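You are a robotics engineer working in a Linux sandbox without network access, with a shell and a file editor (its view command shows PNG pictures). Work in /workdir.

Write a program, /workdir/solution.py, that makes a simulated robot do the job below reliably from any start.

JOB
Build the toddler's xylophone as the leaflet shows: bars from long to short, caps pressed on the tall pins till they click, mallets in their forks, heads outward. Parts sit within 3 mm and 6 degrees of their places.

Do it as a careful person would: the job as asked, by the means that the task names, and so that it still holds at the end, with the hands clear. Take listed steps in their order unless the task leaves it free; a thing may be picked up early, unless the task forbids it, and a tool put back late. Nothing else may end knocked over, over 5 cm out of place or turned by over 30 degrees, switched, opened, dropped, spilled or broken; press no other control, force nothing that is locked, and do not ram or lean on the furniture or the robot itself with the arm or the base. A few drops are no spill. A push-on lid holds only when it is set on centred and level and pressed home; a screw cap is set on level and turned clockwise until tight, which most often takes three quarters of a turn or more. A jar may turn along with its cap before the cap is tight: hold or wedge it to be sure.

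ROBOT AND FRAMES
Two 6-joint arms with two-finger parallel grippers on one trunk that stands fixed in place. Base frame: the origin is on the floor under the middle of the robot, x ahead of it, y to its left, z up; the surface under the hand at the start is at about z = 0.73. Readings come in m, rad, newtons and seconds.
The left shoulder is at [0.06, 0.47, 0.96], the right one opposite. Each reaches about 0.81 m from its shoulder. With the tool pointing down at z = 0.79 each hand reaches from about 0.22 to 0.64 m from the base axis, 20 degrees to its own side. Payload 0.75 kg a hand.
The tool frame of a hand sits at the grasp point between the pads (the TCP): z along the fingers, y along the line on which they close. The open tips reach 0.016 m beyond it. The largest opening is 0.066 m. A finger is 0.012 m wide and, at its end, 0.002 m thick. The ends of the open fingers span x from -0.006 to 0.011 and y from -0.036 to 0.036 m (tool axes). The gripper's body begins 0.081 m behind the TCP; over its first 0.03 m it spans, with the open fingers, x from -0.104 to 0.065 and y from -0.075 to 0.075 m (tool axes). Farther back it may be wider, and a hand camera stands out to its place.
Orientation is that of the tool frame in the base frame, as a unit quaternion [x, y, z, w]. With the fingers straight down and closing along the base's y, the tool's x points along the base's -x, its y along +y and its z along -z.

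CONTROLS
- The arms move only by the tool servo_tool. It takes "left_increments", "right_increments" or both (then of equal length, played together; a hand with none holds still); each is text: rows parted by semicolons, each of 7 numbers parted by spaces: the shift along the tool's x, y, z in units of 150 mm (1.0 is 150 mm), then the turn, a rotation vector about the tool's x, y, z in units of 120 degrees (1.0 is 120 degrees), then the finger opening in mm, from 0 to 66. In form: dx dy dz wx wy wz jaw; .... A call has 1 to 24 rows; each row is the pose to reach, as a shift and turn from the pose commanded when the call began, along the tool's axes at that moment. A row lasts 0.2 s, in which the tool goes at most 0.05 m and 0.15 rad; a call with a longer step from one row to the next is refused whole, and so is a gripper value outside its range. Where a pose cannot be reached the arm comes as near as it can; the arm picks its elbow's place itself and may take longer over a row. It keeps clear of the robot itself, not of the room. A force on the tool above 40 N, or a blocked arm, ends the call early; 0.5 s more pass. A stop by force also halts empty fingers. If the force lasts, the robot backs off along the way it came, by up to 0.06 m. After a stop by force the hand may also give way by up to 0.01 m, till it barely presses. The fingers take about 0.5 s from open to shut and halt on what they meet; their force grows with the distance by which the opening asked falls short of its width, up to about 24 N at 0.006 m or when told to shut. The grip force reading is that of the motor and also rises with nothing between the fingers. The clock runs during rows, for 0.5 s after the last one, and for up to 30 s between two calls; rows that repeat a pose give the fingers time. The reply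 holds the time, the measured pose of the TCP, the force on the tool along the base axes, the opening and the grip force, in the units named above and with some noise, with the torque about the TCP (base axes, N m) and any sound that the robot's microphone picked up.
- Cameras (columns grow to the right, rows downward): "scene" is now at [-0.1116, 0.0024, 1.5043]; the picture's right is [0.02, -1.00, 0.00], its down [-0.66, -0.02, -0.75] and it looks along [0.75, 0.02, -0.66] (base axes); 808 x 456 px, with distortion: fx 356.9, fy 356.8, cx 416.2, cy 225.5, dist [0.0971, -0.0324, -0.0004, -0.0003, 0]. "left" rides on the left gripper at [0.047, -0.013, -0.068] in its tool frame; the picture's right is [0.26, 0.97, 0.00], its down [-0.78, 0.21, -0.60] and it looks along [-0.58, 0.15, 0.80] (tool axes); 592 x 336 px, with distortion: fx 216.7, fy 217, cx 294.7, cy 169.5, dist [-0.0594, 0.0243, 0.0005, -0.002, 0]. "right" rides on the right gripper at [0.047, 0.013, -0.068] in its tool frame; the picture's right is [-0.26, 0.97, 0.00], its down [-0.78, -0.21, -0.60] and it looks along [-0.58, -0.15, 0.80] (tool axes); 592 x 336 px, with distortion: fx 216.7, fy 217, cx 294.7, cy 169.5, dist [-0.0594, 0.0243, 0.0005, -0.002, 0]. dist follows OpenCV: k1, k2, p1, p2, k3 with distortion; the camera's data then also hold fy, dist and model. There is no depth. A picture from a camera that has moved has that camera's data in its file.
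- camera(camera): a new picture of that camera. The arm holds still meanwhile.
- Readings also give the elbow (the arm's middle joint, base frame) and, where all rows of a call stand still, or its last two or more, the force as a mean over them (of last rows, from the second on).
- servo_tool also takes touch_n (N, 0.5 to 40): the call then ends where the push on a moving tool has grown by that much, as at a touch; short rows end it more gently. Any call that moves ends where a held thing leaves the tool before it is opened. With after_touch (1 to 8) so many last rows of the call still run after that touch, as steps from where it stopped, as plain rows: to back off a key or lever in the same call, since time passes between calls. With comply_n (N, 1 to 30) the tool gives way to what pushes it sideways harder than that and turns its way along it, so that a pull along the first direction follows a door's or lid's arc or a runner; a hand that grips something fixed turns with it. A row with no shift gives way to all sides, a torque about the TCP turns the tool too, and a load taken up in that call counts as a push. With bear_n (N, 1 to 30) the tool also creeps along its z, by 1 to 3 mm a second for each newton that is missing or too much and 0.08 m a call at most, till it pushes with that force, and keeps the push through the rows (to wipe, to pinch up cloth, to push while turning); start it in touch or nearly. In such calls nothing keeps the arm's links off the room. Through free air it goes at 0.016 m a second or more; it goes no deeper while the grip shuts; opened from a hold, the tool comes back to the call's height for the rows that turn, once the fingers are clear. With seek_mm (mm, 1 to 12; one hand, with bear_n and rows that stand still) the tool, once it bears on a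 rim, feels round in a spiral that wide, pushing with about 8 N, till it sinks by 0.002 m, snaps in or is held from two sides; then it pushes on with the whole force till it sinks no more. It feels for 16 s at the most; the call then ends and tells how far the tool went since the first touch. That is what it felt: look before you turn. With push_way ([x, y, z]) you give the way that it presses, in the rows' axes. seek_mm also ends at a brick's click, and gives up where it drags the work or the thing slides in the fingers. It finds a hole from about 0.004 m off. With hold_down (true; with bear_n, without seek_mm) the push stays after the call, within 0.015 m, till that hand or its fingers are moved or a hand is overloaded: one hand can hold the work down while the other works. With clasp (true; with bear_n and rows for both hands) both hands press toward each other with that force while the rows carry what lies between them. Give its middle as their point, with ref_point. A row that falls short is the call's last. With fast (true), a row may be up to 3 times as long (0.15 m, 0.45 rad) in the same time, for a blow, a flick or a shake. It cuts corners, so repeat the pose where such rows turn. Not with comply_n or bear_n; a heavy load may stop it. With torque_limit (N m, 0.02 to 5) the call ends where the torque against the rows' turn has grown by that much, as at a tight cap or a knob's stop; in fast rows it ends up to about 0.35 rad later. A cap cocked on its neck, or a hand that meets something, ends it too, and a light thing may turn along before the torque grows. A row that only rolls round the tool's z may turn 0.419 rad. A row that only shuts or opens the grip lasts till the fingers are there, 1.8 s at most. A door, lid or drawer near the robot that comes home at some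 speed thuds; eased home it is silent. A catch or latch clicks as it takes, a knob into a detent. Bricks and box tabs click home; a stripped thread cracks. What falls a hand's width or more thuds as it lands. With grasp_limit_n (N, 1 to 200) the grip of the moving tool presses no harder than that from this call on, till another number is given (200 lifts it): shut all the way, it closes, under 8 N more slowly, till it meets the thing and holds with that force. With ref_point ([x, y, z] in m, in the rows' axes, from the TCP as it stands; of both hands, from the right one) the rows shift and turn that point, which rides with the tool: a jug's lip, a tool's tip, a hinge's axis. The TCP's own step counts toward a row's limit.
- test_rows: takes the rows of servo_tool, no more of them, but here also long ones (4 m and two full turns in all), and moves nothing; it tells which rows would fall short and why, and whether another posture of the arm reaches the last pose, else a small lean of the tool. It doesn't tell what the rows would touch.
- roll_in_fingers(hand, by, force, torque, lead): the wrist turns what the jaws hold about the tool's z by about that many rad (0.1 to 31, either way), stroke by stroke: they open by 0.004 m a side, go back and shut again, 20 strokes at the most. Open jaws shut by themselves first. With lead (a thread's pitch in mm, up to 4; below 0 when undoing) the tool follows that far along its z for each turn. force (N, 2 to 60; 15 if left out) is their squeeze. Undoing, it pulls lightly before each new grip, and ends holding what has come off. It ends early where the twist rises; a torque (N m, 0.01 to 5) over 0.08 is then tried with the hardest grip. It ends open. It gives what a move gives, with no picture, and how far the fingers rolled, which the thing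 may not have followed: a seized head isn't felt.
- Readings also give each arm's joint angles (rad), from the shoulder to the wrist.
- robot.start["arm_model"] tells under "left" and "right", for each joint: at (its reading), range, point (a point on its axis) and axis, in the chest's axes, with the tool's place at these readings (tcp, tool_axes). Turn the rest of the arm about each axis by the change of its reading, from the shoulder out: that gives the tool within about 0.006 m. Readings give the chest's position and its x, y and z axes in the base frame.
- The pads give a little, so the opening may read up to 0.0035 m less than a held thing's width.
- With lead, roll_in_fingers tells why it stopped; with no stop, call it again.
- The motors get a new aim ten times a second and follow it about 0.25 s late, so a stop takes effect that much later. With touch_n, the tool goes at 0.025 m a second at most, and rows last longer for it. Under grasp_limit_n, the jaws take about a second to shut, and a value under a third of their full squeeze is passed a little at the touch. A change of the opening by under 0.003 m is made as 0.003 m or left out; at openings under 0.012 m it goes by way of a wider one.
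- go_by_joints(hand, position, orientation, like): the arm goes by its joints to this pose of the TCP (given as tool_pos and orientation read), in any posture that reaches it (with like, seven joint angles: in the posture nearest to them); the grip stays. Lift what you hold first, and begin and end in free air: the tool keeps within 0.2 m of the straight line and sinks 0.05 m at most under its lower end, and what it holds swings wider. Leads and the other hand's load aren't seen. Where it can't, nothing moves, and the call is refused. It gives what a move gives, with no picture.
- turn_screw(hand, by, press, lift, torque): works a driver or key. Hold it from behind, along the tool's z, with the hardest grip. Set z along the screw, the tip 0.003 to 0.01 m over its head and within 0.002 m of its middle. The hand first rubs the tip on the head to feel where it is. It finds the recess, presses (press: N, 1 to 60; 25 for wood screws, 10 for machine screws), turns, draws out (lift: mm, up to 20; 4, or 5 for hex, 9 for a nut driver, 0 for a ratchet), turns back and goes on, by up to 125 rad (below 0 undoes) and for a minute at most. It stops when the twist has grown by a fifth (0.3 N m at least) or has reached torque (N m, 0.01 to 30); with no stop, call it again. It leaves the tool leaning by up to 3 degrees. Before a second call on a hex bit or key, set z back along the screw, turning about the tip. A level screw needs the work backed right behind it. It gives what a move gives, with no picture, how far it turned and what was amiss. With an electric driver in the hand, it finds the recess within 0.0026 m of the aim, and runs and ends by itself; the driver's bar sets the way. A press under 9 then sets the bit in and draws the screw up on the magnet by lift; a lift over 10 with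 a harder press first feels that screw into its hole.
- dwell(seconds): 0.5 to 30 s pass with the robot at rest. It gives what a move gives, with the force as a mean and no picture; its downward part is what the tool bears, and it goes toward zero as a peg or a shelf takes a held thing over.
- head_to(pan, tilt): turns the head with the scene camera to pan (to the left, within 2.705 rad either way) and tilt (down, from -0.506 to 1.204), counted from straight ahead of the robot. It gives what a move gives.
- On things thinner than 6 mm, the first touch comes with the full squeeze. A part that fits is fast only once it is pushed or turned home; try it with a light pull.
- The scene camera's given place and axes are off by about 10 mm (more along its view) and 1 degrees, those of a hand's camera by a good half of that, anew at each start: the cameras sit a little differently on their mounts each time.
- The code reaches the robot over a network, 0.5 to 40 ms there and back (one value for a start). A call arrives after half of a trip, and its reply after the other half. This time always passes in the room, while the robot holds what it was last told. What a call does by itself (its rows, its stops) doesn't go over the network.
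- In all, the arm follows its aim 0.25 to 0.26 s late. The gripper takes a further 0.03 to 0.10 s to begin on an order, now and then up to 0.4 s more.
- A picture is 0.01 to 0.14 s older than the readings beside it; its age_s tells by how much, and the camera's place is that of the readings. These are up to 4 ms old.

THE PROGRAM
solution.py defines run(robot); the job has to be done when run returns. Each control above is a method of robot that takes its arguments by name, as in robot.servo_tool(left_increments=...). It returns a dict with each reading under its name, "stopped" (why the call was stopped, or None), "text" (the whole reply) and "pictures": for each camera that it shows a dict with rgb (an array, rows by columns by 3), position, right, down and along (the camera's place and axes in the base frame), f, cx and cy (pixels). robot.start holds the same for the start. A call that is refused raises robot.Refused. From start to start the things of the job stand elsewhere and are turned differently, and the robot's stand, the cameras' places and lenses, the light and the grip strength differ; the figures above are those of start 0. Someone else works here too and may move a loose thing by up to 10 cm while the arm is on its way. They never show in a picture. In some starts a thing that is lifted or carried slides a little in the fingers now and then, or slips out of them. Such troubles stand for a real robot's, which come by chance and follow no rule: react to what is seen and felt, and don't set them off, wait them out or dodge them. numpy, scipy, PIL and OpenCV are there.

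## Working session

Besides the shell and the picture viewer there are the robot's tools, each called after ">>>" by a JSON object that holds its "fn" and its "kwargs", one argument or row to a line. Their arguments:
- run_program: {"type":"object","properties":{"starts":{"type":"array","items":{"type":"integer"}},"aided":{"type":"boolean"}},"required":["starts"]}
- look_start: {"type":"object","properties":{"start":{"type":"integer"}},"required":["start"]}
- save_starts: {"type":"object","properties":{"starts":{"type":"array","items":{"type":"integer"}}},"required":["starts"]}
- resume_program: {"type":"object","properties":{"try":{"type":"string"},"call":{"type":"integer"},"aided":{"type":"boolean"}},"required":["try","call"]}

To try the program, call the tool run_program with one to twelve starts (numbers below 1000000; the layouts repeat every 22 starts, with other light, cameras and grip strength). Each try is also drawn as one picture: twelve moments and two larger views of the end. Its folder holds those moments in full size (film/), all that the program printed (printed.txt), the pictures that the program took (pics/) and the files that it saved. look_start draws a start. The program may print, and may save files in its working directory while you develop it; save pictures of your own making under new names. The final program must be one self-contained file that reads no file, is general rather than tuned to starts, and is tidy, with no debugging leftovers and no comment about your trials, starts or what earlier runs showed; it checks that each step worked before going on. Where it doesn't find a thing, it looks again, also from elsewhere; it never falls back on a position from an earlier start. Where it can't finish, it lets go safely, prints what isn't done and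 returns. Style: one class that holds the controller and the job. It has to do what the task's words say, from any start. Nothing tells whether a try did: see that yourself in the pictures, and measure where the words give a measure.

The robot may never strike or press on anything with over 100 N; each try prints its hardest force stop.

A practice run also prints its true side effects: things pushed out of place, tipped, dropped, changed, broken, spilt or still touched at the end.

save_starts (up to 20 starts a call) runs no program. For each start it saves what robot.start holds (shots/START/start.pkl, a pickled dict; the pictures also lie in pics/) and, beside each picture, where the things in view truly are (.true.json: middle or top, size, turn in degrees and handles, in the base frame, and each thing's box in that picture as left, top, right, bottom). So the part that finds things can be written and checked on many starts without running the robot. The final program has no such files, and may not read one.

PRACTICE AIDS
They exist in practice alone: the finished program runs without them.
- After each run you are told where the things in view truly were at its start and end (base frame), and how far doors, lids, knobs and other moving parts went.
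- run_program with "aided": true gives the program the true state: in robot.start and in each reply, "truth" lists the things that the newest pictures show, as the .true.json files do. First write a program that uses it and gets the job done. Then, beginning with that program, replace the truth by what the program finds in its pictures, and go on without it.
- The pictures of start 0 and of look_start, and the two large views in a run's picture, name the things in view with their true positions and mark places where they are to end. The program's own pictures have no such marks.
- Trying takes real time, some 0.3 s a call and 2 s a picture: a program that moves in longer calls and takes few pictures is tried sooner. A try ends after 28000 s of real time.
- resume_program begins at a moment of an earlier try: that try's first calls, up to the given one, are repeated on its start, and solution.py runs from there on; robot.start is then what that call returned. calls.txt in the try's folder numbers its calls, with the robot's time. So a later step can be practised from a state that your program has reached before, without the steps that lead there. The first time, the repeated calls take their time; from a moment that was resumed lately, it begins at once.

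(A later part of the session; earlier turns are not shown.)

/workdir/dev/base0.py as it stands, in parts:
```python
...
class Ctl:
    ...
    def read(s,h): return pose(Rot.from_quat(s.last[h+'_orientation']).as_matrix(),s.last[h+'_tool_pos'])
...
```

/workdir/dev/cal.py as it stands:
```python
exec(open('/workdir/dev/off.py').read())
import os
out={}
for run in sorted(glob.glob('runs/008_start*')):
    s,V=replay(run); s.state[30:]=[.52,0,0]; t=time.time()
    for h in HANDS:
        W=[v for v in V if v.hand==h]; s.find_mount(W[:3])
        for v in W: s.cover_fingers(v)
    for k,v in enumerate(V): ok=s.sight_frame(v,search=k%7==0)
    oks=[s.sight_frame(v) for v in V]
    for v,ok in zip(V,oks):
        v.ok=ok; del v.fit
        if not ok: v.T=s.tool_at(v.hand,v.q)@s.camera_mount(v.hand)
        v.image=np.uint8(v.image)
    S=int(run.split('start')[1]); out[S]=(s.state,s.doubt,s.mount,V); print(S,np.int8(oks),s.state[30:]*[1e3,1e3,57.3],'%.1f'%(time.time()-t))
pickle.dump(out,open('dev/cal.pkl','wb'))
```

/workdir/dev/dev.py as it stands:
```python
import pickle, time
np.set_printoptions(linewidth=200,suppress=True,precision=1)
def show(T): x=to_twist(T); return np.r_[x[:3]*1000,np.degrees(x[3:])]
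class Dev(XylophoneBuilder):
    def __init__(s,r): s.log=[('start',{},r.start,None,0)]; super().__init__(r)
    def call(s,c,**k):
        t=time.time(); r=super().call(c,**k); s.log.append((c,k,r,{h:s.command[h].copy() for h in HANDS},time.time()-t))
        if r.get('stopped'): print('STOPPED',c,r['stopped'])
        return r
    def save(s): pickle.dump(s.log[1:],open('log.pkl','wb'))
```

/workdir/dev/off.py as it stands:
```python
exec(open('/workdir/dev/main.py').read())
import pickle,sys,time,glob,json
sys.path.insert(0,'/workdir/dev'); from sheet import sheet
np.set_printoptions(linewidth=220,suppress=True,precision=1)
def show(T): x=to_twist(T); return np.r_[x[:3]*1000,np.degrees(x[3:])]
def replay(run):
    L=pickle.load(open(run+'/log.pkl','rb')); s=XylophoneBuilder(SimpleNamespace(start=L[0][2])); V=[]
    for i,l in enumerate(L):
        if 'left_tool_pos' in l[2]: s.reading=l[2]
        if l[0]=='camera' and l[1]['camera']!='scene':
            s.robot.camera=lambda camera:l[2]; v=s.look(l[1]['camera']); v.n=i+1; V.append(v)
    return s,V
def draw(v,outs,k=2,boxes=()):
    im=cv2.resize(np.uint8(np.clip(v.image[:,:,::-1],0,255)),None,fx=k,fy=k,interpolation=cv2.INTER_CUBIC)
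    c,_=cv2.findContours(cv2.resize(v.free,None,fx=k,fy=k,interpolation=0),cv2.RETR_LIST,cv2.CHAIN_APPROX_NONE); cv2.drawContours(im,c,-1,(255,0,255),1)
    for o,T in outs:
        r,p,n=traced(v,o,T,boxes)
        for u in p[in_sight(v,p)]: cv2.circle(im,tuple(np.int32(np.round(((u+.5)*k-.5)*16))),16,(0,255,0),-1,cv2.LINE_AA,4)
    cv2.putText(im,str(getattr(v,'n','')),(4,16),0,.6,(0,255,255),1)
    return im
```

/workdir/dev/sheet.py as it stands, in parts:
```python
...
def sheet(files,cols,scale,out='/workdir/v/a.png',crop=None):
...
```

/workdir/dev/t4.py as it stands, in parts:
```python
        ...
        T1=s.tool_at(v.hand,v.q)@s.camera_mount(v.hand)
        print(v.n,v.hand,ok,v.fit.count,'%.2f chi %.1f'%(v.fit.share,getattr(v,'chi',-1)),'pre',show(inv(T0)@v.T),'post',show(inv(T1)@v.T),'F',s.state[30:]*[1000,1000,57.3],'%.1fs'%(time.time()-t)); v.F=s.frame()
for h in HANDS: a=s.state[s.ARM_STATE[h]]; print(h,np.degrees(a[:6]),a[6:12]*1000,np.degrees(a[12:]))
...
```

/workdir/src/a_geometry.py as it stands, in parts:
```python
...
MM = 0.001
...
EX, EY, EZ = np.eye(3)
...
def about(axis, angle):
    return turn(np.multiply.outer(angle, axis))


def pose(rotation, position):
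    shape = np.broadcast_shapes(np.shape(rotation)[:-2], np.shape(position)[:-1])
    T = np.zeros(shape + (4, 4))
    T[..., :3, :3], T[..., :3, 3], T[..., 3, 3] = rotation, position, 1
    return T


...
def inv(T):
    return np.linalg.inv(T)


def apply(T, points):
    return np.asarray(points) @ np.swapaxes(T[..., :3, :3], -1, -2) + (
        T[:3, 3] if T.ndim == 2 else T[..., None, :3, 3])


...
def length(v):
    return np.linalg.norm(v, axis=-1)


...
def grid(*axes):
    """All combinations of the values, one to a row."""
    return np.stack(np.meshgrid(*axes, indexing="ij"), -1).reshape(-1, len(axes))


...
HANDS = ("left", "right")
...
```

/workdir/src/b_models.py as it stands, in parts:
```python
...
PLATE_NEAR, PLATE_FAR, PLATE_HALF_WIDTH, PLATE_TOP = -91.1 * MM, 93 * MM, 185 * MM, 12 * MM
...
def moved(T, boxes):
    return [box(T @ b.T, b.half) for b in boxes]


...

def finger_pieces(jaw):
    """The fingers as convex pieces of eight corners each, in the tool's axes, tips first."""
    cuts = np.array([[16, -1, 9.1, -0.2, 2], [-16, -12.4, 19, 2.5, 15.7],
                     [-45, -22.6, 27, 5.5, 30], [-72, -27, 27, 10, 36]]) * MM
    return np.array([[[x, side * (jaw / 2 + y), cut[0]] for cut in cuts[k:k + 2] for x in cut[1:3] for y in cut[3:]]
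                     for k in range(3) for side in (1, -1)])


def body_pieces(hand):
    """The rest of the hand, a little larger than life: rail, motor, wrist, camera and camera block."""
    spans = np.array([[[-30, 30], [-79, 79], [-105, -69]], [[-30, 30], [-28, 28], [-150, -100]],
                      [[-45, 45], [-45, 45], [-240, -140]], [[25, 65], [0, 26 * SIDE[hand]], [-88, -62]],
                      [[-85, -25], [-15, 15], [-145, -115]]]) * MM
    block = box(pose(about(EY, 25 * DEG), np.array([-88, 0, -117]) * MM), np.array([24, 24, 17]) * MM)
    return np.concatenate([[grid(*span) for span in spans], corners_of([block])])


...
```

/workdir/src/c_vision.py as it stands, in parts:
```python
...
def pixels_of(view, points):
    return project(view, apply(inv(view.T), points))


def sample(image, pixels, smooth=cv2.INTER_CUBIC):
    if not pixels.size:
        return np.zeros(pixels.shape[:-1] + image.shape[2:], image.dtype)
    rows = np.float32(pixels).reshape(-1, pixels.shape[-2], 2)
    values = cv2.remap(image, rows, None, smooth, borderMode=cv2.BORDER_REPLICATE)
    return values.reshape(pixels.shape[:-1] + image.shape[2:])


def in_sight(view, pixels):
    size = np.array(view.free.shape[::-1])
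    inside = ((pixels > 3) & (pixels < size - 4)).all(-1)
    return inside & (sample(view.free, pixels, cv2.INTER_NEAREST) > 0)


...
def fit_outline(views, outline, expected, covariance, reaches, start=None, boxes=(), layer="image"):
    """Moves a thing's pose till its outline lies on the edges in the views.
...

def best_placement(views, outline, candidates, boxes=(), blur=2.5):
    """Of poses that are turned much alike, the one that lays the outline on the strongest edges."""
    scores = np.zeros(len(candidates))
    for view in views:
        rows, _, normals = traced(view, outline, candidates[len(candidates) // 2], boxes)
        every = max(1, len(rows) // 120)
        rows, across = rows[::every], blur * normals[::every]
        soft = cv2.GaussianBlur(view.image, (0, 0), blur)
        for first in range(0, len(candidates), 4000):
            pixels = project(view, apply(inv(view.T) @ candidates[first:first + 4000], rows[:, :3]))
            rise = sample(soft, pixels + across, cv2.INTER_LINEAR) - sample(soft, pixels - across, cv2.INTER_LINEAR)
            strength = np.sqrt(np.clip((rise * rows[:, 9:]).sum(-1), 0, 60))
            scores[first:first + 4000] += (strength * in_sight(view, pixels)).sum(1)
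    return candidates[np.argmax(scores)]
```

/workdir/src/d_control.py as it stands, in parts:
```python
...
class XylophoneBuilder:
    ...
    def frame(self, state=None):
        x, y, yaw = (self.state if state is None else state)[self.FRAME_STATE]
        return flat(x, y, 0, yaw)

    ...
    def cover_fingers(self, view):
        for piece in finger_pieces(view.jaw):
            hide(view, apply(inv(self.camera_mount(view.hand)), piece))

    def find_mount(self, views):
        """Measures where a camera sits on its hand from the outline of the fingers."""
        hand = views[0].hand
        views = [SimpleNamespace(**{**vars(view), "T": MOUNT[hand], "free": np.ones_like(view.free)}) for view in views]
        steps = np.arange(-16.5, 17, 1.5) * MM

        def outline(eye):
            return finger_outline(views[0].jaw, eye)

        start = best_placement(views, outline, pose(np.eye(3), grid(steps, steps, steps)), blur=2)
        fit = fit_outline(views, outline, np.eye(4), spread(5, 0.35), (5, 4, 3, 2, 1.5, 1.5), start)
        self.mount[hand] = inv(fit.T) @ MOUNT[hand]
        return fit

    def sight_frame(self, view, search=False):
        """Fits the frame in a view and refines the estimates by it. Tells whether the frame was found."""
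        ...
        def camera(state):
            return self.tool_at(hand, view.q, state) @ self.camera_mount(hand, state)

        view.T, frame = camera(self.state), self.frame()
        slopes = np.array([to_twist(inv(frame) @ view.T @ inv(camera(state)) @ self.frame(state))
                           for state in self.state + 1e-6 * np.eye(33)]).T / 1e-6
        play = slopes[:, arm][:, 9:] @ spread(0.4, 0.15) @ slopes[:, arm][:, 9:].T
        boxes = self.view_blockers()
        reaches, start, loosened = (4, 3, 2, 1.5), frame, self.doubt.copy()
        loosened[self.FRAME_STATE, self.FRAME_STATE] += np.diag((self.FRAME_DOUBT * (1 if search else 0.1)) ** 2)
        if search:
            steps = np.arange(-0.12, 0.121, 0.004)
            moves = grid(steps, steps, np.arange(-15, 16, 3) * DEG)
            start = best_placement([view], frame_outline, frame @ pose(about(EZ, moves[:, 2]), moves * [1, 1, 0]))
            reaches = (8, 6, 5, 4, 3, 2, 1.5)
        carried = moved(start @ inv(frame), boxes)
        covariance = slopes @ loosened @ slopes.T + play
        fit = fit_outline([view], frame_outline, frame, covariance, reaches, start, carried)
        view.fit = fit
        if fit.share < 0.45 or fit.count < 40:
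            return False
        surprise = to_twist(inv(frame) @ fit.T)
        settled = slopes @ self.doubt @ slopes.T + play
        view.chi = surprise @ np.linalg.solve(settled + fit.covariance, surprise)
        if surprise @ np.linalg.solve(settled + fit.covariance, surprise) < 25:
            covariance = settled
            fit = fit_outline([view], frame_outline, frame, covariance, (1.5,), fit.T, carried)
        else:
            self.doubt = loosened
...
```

View /workdir/v/a.png

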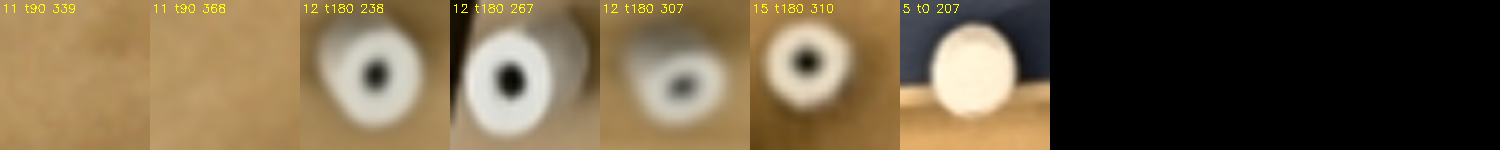

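```bash
cd /workdir; cat > dev/t12.py <<'E'
exec(open('/workdir/dev/off.py').read())
ims=[]
for S in (11,14):
    s,V=replay(f'runs/008_start{S}'); s.state[30:]=[.52,0,0]
    for h in HANDS:
        W=[v for v in V if v.hand==h]; f=s.find_mount(W[:3]); print(S,h,show(f.T),f.count,f.share)
        for v in W: s.cover_fingers(v)
    for k in (0,1,7):
        v=V[k]; ok=s.sight_frame(v,search=k%7==0); print(ok,v.fit.count,v.fit.share,show(v.fit.T))
        if not ok: ims.append(draw(v,[(frame_outline,v.fit.T)],1))
        else: ims.append(draw(v,[(frame_outline,s.frame())],1))
sheet(ims,3,1)
E
python3 dev/t12.py
```

```text
11 left [ 5.9 -6.7 -1.5  0.   0.2  0.6] 270 0.9
11 right [-0.9 -3.5  3.7  0.2 -0.2 -0.2] 213 0.71
True 224 0.6256983240223464 [501.8  45.7  -0.4  -6.4   1.2   3.5]
False 87 0.23577235772357724 [499.9  70.6  -1.4   0.3  -0.9   0.5]
True 470 0.9591836734693877 [516.1  30.5   8.7   0.1  -3.    2.9]
14 left [ 9.8 -1.4 -6.2 -0.1 -0.6  0. ] 232 0.7733333333333333
14 right [-1.7 -2.4  3.5 -0.4  0.3 -0.6] 276 0.92
True 430 0.9750566893424036 [517.4 -37.3   1.4   3.4  -3.5  -4.5]
True 242 0.7076023391812866 [511.6 -41.5   2.6  -0.   -0.3  -0.1]
True 483 0.971830985915493 [520.2 -36.7   1.9  -0.    0.2  -1.4]
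```

View /workdir/v/a.png

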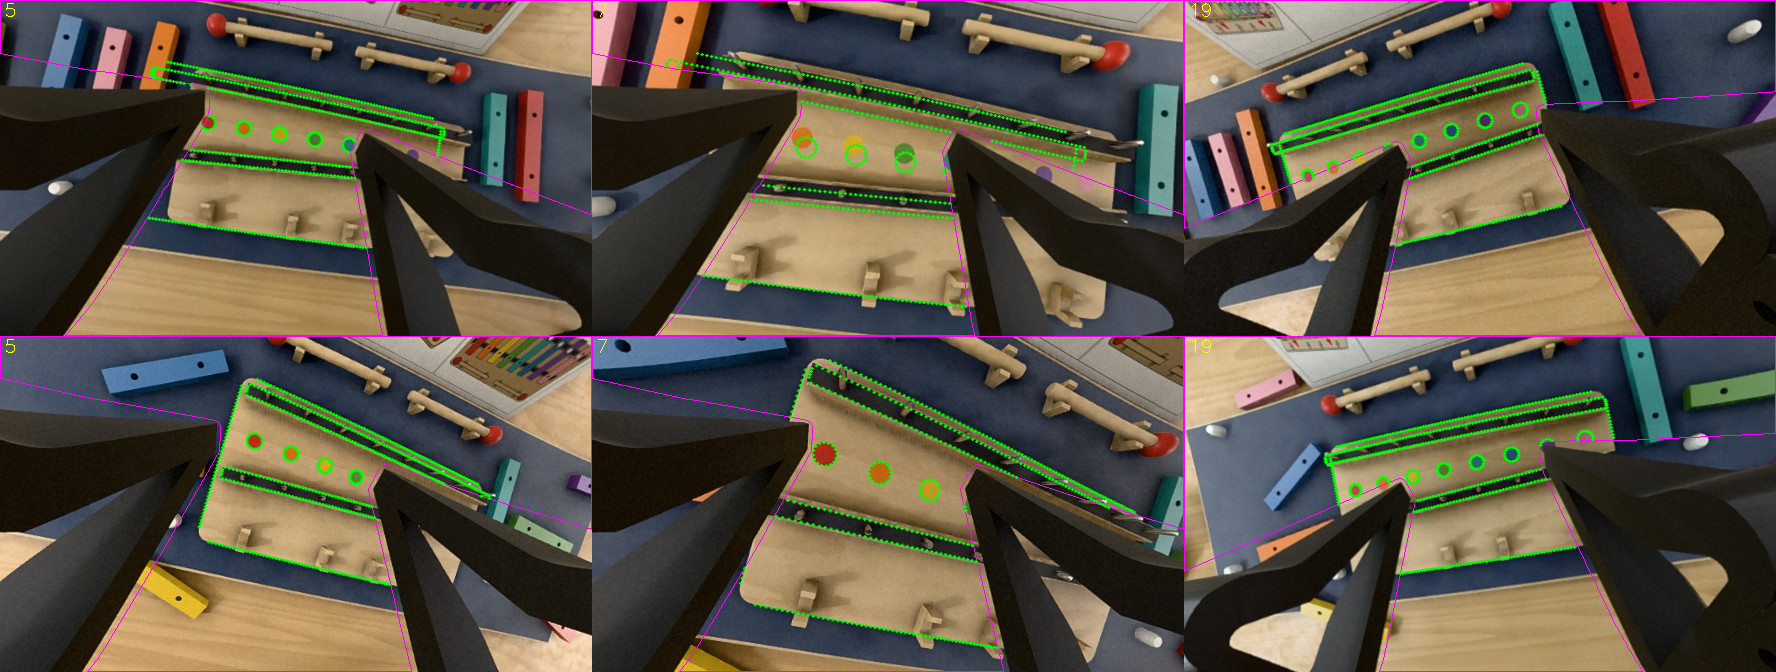

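```bash
cd /workdir; python3 - <<'E'
p='src/b_models.py'; s=open(p).read()
a=s.index('def finger_pieces'); b=s.index('def body_pieces')
s=s[:a]+'''def finger_pieces(jaw):
    """The fingers as convex pieces of eight corners each, in the tool's axes, tips first."""
    # Each cut: z, the x of its lower side, and x and y of its upper inner and outer corner.
    cuts = np.array([[16, -1, 9.1, -0.2, 9.1, 2], [-16, -12.4, 19, 2.5, 15.8, 15.7],
                     [-45, -22.6, 27, 5.5, 21.5, 30], [-72, -27, 27, 10, 24, 36]]) * MM
    rings = np.stack([cuts[:, [1, 3, 0]], cuts[:, [1, 5, 0]], cuts[:, [2, 3, 0]], cuts[:, [4, 5, 0]]], 1) + jaw / 2 * EY
    return np.array([rings[k:k + 2].reshape(8, 3) * [1, side, 1] for k in range(3) for side in (1, -1)])


'''+s[b:]
open(p,'w').write(s)
p='src/c_vision.py'; s=open(p).read()
s=s.replace('''def best_placement(views, outline, candidates, boxes=(), blur=2.5):
    """Of poses that are turned much alike, the one that lays the outline on the strongest edges."""''','''def best_placements(views, outline, candidates, count=1, blur=2.5):
    """Of poses that are turned much alike, those that lay the outline on the strongest edges."""''')
s=s.replace("candidates[len(candidates) // 2], boxes)","candidates[len(candidates) // 2], ())")
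s=s.replace('''    return candidates[np.argmax(scores)]
''','''    best = []
    for _ in range(count):
        best.append(candidates[np.argmax(scores)])
        scores[length(candidates[:, :3, 3] - best[-1][:3, 3]) < 0.02] = 0
    return best
''')
open(p,'w').write(s)
p='src/d_control.py'; s=open(p).read()
s=s.replace("start = best_placement(views, outline, pose(np.eye(3), grid(steps, steps, steps)), blur=2)","start = best_placements(views, outline, pose(np.eye(3), grid(steps, steps, steps)), blur=2)[0]")
s=s.replace('''reaches, start, loosened = (4, 3, 2, 1.5), frame,''','''reaches, starts, loosened = (4, 3, 2, 1.5), [frame],''')
s=s.replace('''            start = best_placement([view], frame_outline, frame @ pose(about(EZ, moves[:, 2]), moves * [1, 1, 0]))
''','''            starts = best_placements([view], frame_outline, frame @ pose(about(EZ, moves[:, 2]), moves * [1, 1, 0]), 6)
''')
s=s.replace('''        carried = moved(start @ inv(frame), boxes)
        covariance = slopes @ loosened @ slopes.T + play
        fit = fit_outline([view], frame_outline, frame, covariance, reaches, start, carried)
''','''        covariance = slopes @ loosened @ slopes.T + play
        fit = max((fit_outline([view], frame_outline, frame, covariance, reaches, start, moved(start @ inv(frame), boxes))
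                   for start in starts), key=lambda fit: fit.count * fit.share)
        carried = moved(fit.T @ inv(frame), boxes)
''')
s=s.replace("if fit.share < 0.45 or fit.count < 40:","if fit.share < (0.7 if search else 0.55) or fit.count < 40:")
open(p,'w').write(s)
p='dev/cal.py'; s=open(p).read()
s=s.replace('''    for k,v in enumerate(V): ok=s.sight_frame(v,search=k%7==0)
''','''    d0=s.doubt.copy(); sh=[]
    for k,v in enumerate(V): ok=s.sight_frame(v,search=k%7==0) or s.sight_frame(v,search=True); sh.append(int(v.fit.share*100))
    s.doubt=d0; print(sh)
''')
s=s.replace('''        v.image=np.uint8(v.image)
''','''        p=pixels_of(v,apply(s.frame(),grid(np.arange(-50,-25,5)*MM,np.arange(-170,171,10)*MM,[PLATE_TOP]))); p=p[in_sight(v,p)]
        v.wood=np.median(sample(v.image,p),0) if len(p)>30 else None
        v.image=np.uint8(v.image)
''')
s=s.replace("print(S,np.int8(oks)","print(' '.join('%d,%d,%d'%tuple(v.wood) if v.wood is not None else '-' for v in V)); print(S,[int(x*100) for x in fits]").replace("    oks=[s.sight_frame(v) for v in V]\n","    oks=[s.sight_frame(v) for v in V]; fits=[v.fit.share for v in V]\n")
open(p,'w').write(s)
E
dev/mk.sh dev/dev.py dev/x3.py; python3 dev/cal.py
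```

```text
728 solution.py
[97, 95, 78, 98, 92, 28, 100, 94, 95, 82, 97, 100, 53, 99]
174,146,102 186,156,111 182,153,112 197,166,122 - - 175,148,109 174,137,93 171,135,92 183,144,97 184,148,102 - - 184,146,102
0 [99, 96, 92, 99, 90, 0, 100, 97, 95, 82, 97, 100, 100, 99] [515.9 -36.9  -0.1] 6.8
[96, 95, 82, 98, 98, 32, 100, 96, 97, 86, 100, 98, 45, 95]
172,146,105 188,161,117 181,154,112 188,161,118 - - 191,164,122 178,154,114 184,160,120 185,159,118 182,159,126 - - 198,173,134
11 [97, 95, 79, 98, 98, 0, 99, 99, 97, 87, 100, 98, 100, 96] [508.6  18.   -0.1] 6.8
[98, 98, 86, 98, 100, 100, 88, 99, 94, 81, 95, 100, 54, 99]
163,141,100 155,134,95 168,145,104 174,151,111 - - 168,146,109 169,147,108 165,144,105 169,147,108 179,156,120 - - 169,148,112
12 [96, 98, 95, 97, 100, 100, 98, 98, 94, 81, 95, 100, 100, 99] [520.7 -35.4   0.1] 7.2
[99, 65, 82, 100, 100, 20, 89, 98, 95, 74, 96, 98, 44, 99]
82,68,43 40,36,37 54,44,40 98,81,53 - - 92,71,45 175,156,118 197,176,135 185,164,124 187,168,131 - - 184,165,128
14 [7, 6, 11, 10, 2, 0, 13, 98, 95, 82, 96, 99, 100, 99] [526.8 -41.7  -1. ] 6.9
[96, 95, 93, 98, 97, 53, 99, 99, 97, 87, 100, 98, 38, 98]
167,141,98 190,162,114 171,144,102 160,137,97 - - 186,160,116 187,155,106 175,144,101 193,160,111 209,176,129 - - 199,166,119
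15 [97, 95, 95, 98, 97, 0, 99, 98, 98, 87, 100, 98, 0, 98] [522.1  18.9   0.2] 6.8
[97, 96, 78, 98, 94, 47, 98, 98, 96, 81, 98, 95, 55, 99]
208,169,109 201,165,106 184,149,98 213,174,116 - - 184,151,102 229,187,120 206,168,108 225,183,117 216,178,118 - - 222,183,121
17 [99, 96, 88, 98, 94, 0, 98, 98, 96, 80, 98, 95, 100, 99] [515.4 -39.5  -0.5] 7.0
[98, 88, 98, 97, 99, 56, 88, 95, 98, 97, 99, 89, 37, 97]
243,208,149 240,205,148 247,211,151 242,208,152 - - 240,207,154 219,173,119 226,180,124 248,199,140 226,182,135 - - 244,195,139
2 [98, 87, 88, 97, 99, 100, 99, 97, 97, 86, 99, 89, 0, 97] [535.7  15.2   0.5] 7.0
[99, 98, 78, 100, 94, 68, 98, 98, 94, 89, 97, 100, 38, 99]
194,160,115 182,151,108 165,137,101 176,147,108 - - 155,130,97 165,139,100 161,136,100 174,147,106 184,157,117 - - 186,158,119
20 [99, 97, 92, 100, 95, 0, 99, 98, 94, 81, 96, 99, 100, 99] [523.4 -36.7  -0.1] 6.9
[96, 95, 85, 100, 100, 35, 100, 97, 95, 81, 95, 100, 75, 98]
221,177,120 212,171,116 226,182,128 231,187,130 - - 226,184,131 217,179,125 222,184,130 225,186,132 232,195,141 - - 223,186,135
5 [99, 95, 93, 100, 100, 0, 100, 97, 95, 81, 95, 100, 100, 98] [519.5 -33.4  -0. ] 6.9
[96, 91, 98, 100, 92, 81, 100, 97, 91, 85, 96, 100, 45, 98]
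204,168,118 198,163,116 207,173,127 224,186,136 - - 228,192,145 176,144,102 177,145,103 187,152,108 175,144,106 172,140,98 - 174,143,105
8 [99, 91, 88, 100, 92, 0, 100, 97, 91, 82, 95, 100, 100, 98] [517.4 -28.    0.7] 7.4
```

```bash
cd /workdir; cat > dev/t12.py <<'E'
exec(open('/workdir/dev/off.py').read())
ims=[]
for S in (14,2,11):
    s,V=replay(f'runs/008_start{S}'); s.state[30:]=[.52,0,0]
    for h in HANDS:
        W=[v for v in V if v.hand==h]; f=s.find_mount(W[:3])
        for v in W: s.cover_fingers(v)
    for k,v in enumerate(V):
        v.chi=-1; ok=s.sight_frame(v,search=k%7==0); a=s.state[s.ARM_STATE[v.hand]]
        print(S,k,ok,v.fit.count,'%.2f chi %.1f'%(v.fit.share,v.chi),np.degrees(a[:6]),a[6:12]*1e3,np.degrees(a[12:]),s.state[30:]*[1e3,1e3,57.3])
        if S==14 and k in(1,2,6): ims.append(draw(v,[(frame_outline,s.frame())],1))
sheet(ims,3,1)
E
python3 dev/t12.py
```

```text
14 0 True 444 0.99 chi 5.2 [ 1.1 -0.3  0.1 -4.2  0.9 -2.1] [ 0.1  0.2  0.6  0.  -0.  -0. ] [-0. -0. -0.] [508.3 -41.1  -0.2]
14 1 True 216 0.65 chi 17.4 [-1.   1.7 -1.3 -3.4  1.2 -4. ] [ 0.1  0.3  9.4  0.  -0.1  0. ] [-0.  -0.3 -0. ] [498.7 -58.7  -0.8]
14 2 True 346 0.83 chi 13.0 [-0.8  0.6 -1.1 -4.5  1.  -1.8] [ 0.1  0.3  0.  -0.2 -0.2 -0.1] [ 0.2 -0.1 -0. ] [495.5 -59.7  -2. ]
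14 3 True 333 1.00 chi 14.3 [-1.1  0.2 -0.5 -4.3  1.3 -1.9] [ 0.1  0.3 -1.3  0.1 -0.3 -0. ] [-0.3 -0.2 -0. ] [492.1 -58.8  -2.4]
14 4 True 42 1.00 chi 4.0 [-1.1 -0.  -0.5 -4.2  1.3 -1.7] [ 0.1  0.3 -3.1  0.2 -0.3 -0.1] [-0.3 -0.4 -0. ] [491.5 -59.2  -2.7]
14 5 False 10 1.00 chi -1.0 [-1.1 -0.  -0.5 -4.2  1.3 -1.7] [ 0.1  0.3 -3.1  0.2 -0.3 -0.1] [-0.3 -0.4 -0. ] [491.5 -59.2  -2.7]
14 6 True 416 0.89 chi 4.7 [-1.5 -0.2 -0.4 -4.2  1.4 -1.8] [ 0.1  0.3 -4.6  0.3 -0.4 -0.1] [-0.2 -0.4 -0. ] [488.5 -61.6  -2.9]
14 7 True 493 0.98 chi 28.0 [ 0.   0.   0.2 -0.4 -0.1  0.7] [-0.1 -0.1 -0.8 -0.   0.  -0. ] [0. 0. 0.] [521.2 -37.3  -1.7]
14 8 True 423 0.95 chi 1.8 [-0.6 -0.3  0.4 -0.4  0.4  1.1] [-0.2 -0.1 -2.1 -0.   0.   0. ] [-0.   0.1  0. ] [524.6 -44.1  -3.1]
14 9 True 428 0.74 chi 4.4 [-1.  -0.4  0.2  0.1 -0.4 -0.8] [-0.2 -0.1 -5.1 -0.2  0.   0. ] [-0.  -0.2 -0. ] [526.9 -43.3  -1.6]
14 10 True 390 0.97 chi 5.6 [-0.9 -0.  -0.1  0.3 -0.5 -0.9] [-0.2 -0.1 -2.6 -0.3  0.1 -0.3] [ 0.1 -0.1 -0. ] [525.8 -41.6  -1.4]
14 11 True 242 0.99 chi 4.3 [-1.3 -0.2 -0.2  0.2 -0.4 -1.2] [-0.2 -0.1 -4.4 -0.2  0.2 -0.3] [ 0.1 -0.3 -0. ] [529.  -44.6  -1.5]
14 12 False 15 1.00 chi -1.0 [-1.3 -0.2 -0.2  0.2 -0.4 -1.2] [-0.2 -0.1 -4.4 -0.2  0.2 -0.3] [ 0.1 -0.3 -0. ] [529.  -44.6  -1.5]
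14 13 True 339 0.99 chi 9.5 [-1.5  0.1 -0.4  0.2 -0.5 -1.3] [-0.2 -0.1 -3.1 -0.2  0.3 -0.3] [ 0.2 -0.2 -0. ] [530.8 -45.7  -1.5]
2 0 True 384 0.99 chi 1.1 [-0.4  0.2 -0.1  0.6 -1.9 -0.9] [-0.1 -0.  -1.6 -0.   0.   0. ] [-0.  0. -0.] [534.2   9.1  -1.4]
2 1 True 391 0.88 chi 2.4 [-0.6 -0.6  0.7  0.5 -1.6 -1.1] [-0.  -0.  -4.3 -0.   0.   0. ] [ 0.  0. -0.] [529.9  10.5  -1.4]
2 2 True 365 0.98 chi 4.2 [-0.7 -0.4  0.4  0.8 -0.6 -2.5] [-0.  -0.1 -4.2 -0.  -0.   0.1] [-0.   0.1 -0. ] [531.   12.5   0.1]
2 3 True 398 0.98 chi 9.5 [-1.4  0.1 -0.1  0.8 -0.7 -2.7] [-0.  -0.  -1.4 -0.1 -0.1 -0.4] [ 0.1  0.  -0. ] [525.9   5.6  -0.3]
2 4 True 205 0.99 chi 1.7 [-1.4  0.1 -0.2  0.8 -0.7 -2.5] [-0.  -0.  -2.4 -0.1 -0.2 -0.4] [ 0.1 -0.1 -0. ] [526.    5.   -0.5]
2 5 False 14 1.00 chi -1.0 [-1.4  0.1 -0.2  0.8 -0.7 -2.5] [-0.  -0.  -2.4 -0.1 -0.2 -0.4] [ 0.1 -0.1 -0. ] [526.    5.   -0.5]
2 6 True 507 0.88 chi 7.9 [-1.7  0.3 -0.3  0.8 -0.7 -2.5] [-0.  -0.  -1.3 -0.1 -0.2 -0.3] [ 0.  -0.1 -0. ] [523.9   2.1  -0.9]
2 7 True 561 0.95 chi 4.0 [-0.6 -0.4  1.   1.5 -1.4 -2.3] [-0.2 -0.7 -0.6 -0.   0.  -0. ] [ 0.1 -0.  -0. ] [535.5  14.4   0.5]
2 8 True 492 0.98 chi 3.3 [-0.7 -1.   1.   1.9 -0.8 -2.7] [-0.3 -0.5 -4.2 -0.   0.   0. ] [ 0.   0.1 -0. ] [534.3  12.8   0.3]
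2 9 True 430 0.98 chi 2.3 [-0.6 -0.6  0.2  1.8 -0.3 -2.8] [-0.3 -0.8 -5.6 -0.1  0.1  0.1] [ 0.2 -0.1 -0. ] [535.2  14.1   0.4]
2 10 True 381 1.00 chi 7.5 [-0.5 -0.2 -0.1  1.8 -0.4 -2.7] [-0.3 -1.7 -3.7 -0.   0.3 -0.3] [ 0.1 -0.1 -0. ] [534.7  14.6   0.4]
2 11 True 394 0.89 chi 3.3 [-0.5 -0.4 -0.   1.8 -0.3 -2.7] [-0.3 -1.3 -5.2 -0.   0.4 -0.4] [ 0.1 -0.2 -0. ] [534.8  14.1   0.4]
2 12 False 0 0.00 chi -1.0 [-0.5 -0.4 -0.   1.8 -0.3 -2.7] [-0.3 -1.3 -5.2 -0.   0.4 -0.4] [ 0.1 -0.2 -0. ] [534.8  14.1   0.4]
2 13 True 283 0.98 chi 3.1 [-0.6  0.1 -0.5  1.8 -0.4 -2.9] [-0.3 -1.1 -2.3 -0.1  0.4 -0.4] [ 0.2 -0.1 -0. ] [536.   15.1   0.5]
11 0 True 368 0.97 chi 5.4 [-0.5  0.3  0.   5.8  0.5  2.5] [-0.  -0.1 -0.4 -0.   0.   0. ] [0. 0. 0.] [521.2  25.4  -0.5]
11 1 True 399 0.95 chi 7.9 [-1.4  0.1  0.4  6.3  1.3  1. ] [ 0.  -0.1 -1.1  0.   0.1 -0. ] [ 0.1 -0.1  0. ] [514.6  23.    0.1]
11 2 True 387 0.83 chi 6.9 [-1.6 -0.6  1.1  6.2  1.2  0.9] [ 0.  -0.1 -3.3 -0.3  0.  -0.1] [0.1 0.  0. ] [511.6  23.5   0.2]
11 3 True 333 0.99 chi 5.3 [-1.7 -0.3  0.9  6.2  1.3  0.7] [ 0.  -0.1 -1.5 -0.2 -0.1 -0.4] [0.3 0.  0. ] [511.2  22.9   0.4]
11 4 True 172 0.98 chi 1.6 [-1.6 -0.3  0.8  6.2  1.3  0.7] [ 0.  -0.1 -2.  -0.2 -0.1 -0.4] [ 0.3 -0.   0. ] [511.8  22.8   0.5]
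11 5 False 0 0.00 chi -1.0 [-1.6 -0.3  0.8  6.2  1.3  0.7] [ 0.  -0.1 -2.  -0.2 -0.1 -0.4] [ 0.3 -0.   0. ] [511.8  22.8   0.5]
11 6 True 241 1.00 chi 6.9 [-1.7  0.2  0.5  6.1  1.2  0.9] [ 0.  -0.1  0.7 -0.3 -0.1 -0.4] [0.3 0.1 0. ] [511.8  21.7   0.2]
11 7 True 486 0.96 chi 1.8 [-0.8  0.2  0.1  2.4  2.2  0.6] [ 0.2  0.1  1.1  0.  -0.   0. ] [-0.  -0.1  0. ] [508.6  18.8  -0.2]
11 8 True 397 0.97 chi 1.4 [-0.8 -0.1  0.2  2.6  2.5  0.4] [ 0.2  0.1 -1.   0.  -0.   0. ] [-0.  -0.1  0. ] [507.6  17.8  -0.3]
11 9 True 405 0.87 chi 1.9 [-0.9 -0.3  0.   2.9  2.7  0.1] [ 0.2  0.1 -3.9 -0.1  0.  -0. ] [-0.1 -0.   0. ] [507.8  18.   -0.3]
11 10 True 413 1.00 chi 5.0 [-0.8 -0.1  0.   2.9  2.7  0.3] [ 0.3 -0.  -2.  -0.1  0.1 -0.3] [-0. -0.  0.] [507.3  17.6  -0.3]
11 11 True 142 0.99 chi 8.3 [-1.  -0.3  0.   2.8  2.8 -0. ] [ 0.3  1.  -4.3 -0.1  0.2 -0.4] [ 0.1 -0.2 -0. ] [508.3  17.5  -0.2]
11 12 False 7 1.00 chi -1.0 [-1.  -0.3  0.   2.8  2.8 -0. ] [ 0.3  1.  -4.3 -0.1  0.2 -0.4] [ 0.1 -0.2 -0. ] [508.3  17.5  -0.2]
11 13 True 256 0.96 chi 3.9 [-1.   0.  -0.3  2.8  2.8 -0. ] [ 0.2  0.9 -2.9 -0.1  0.3 -0.3] [ 0.1 -0.2 -0. ] [508.9  18.2  -0.1]
```

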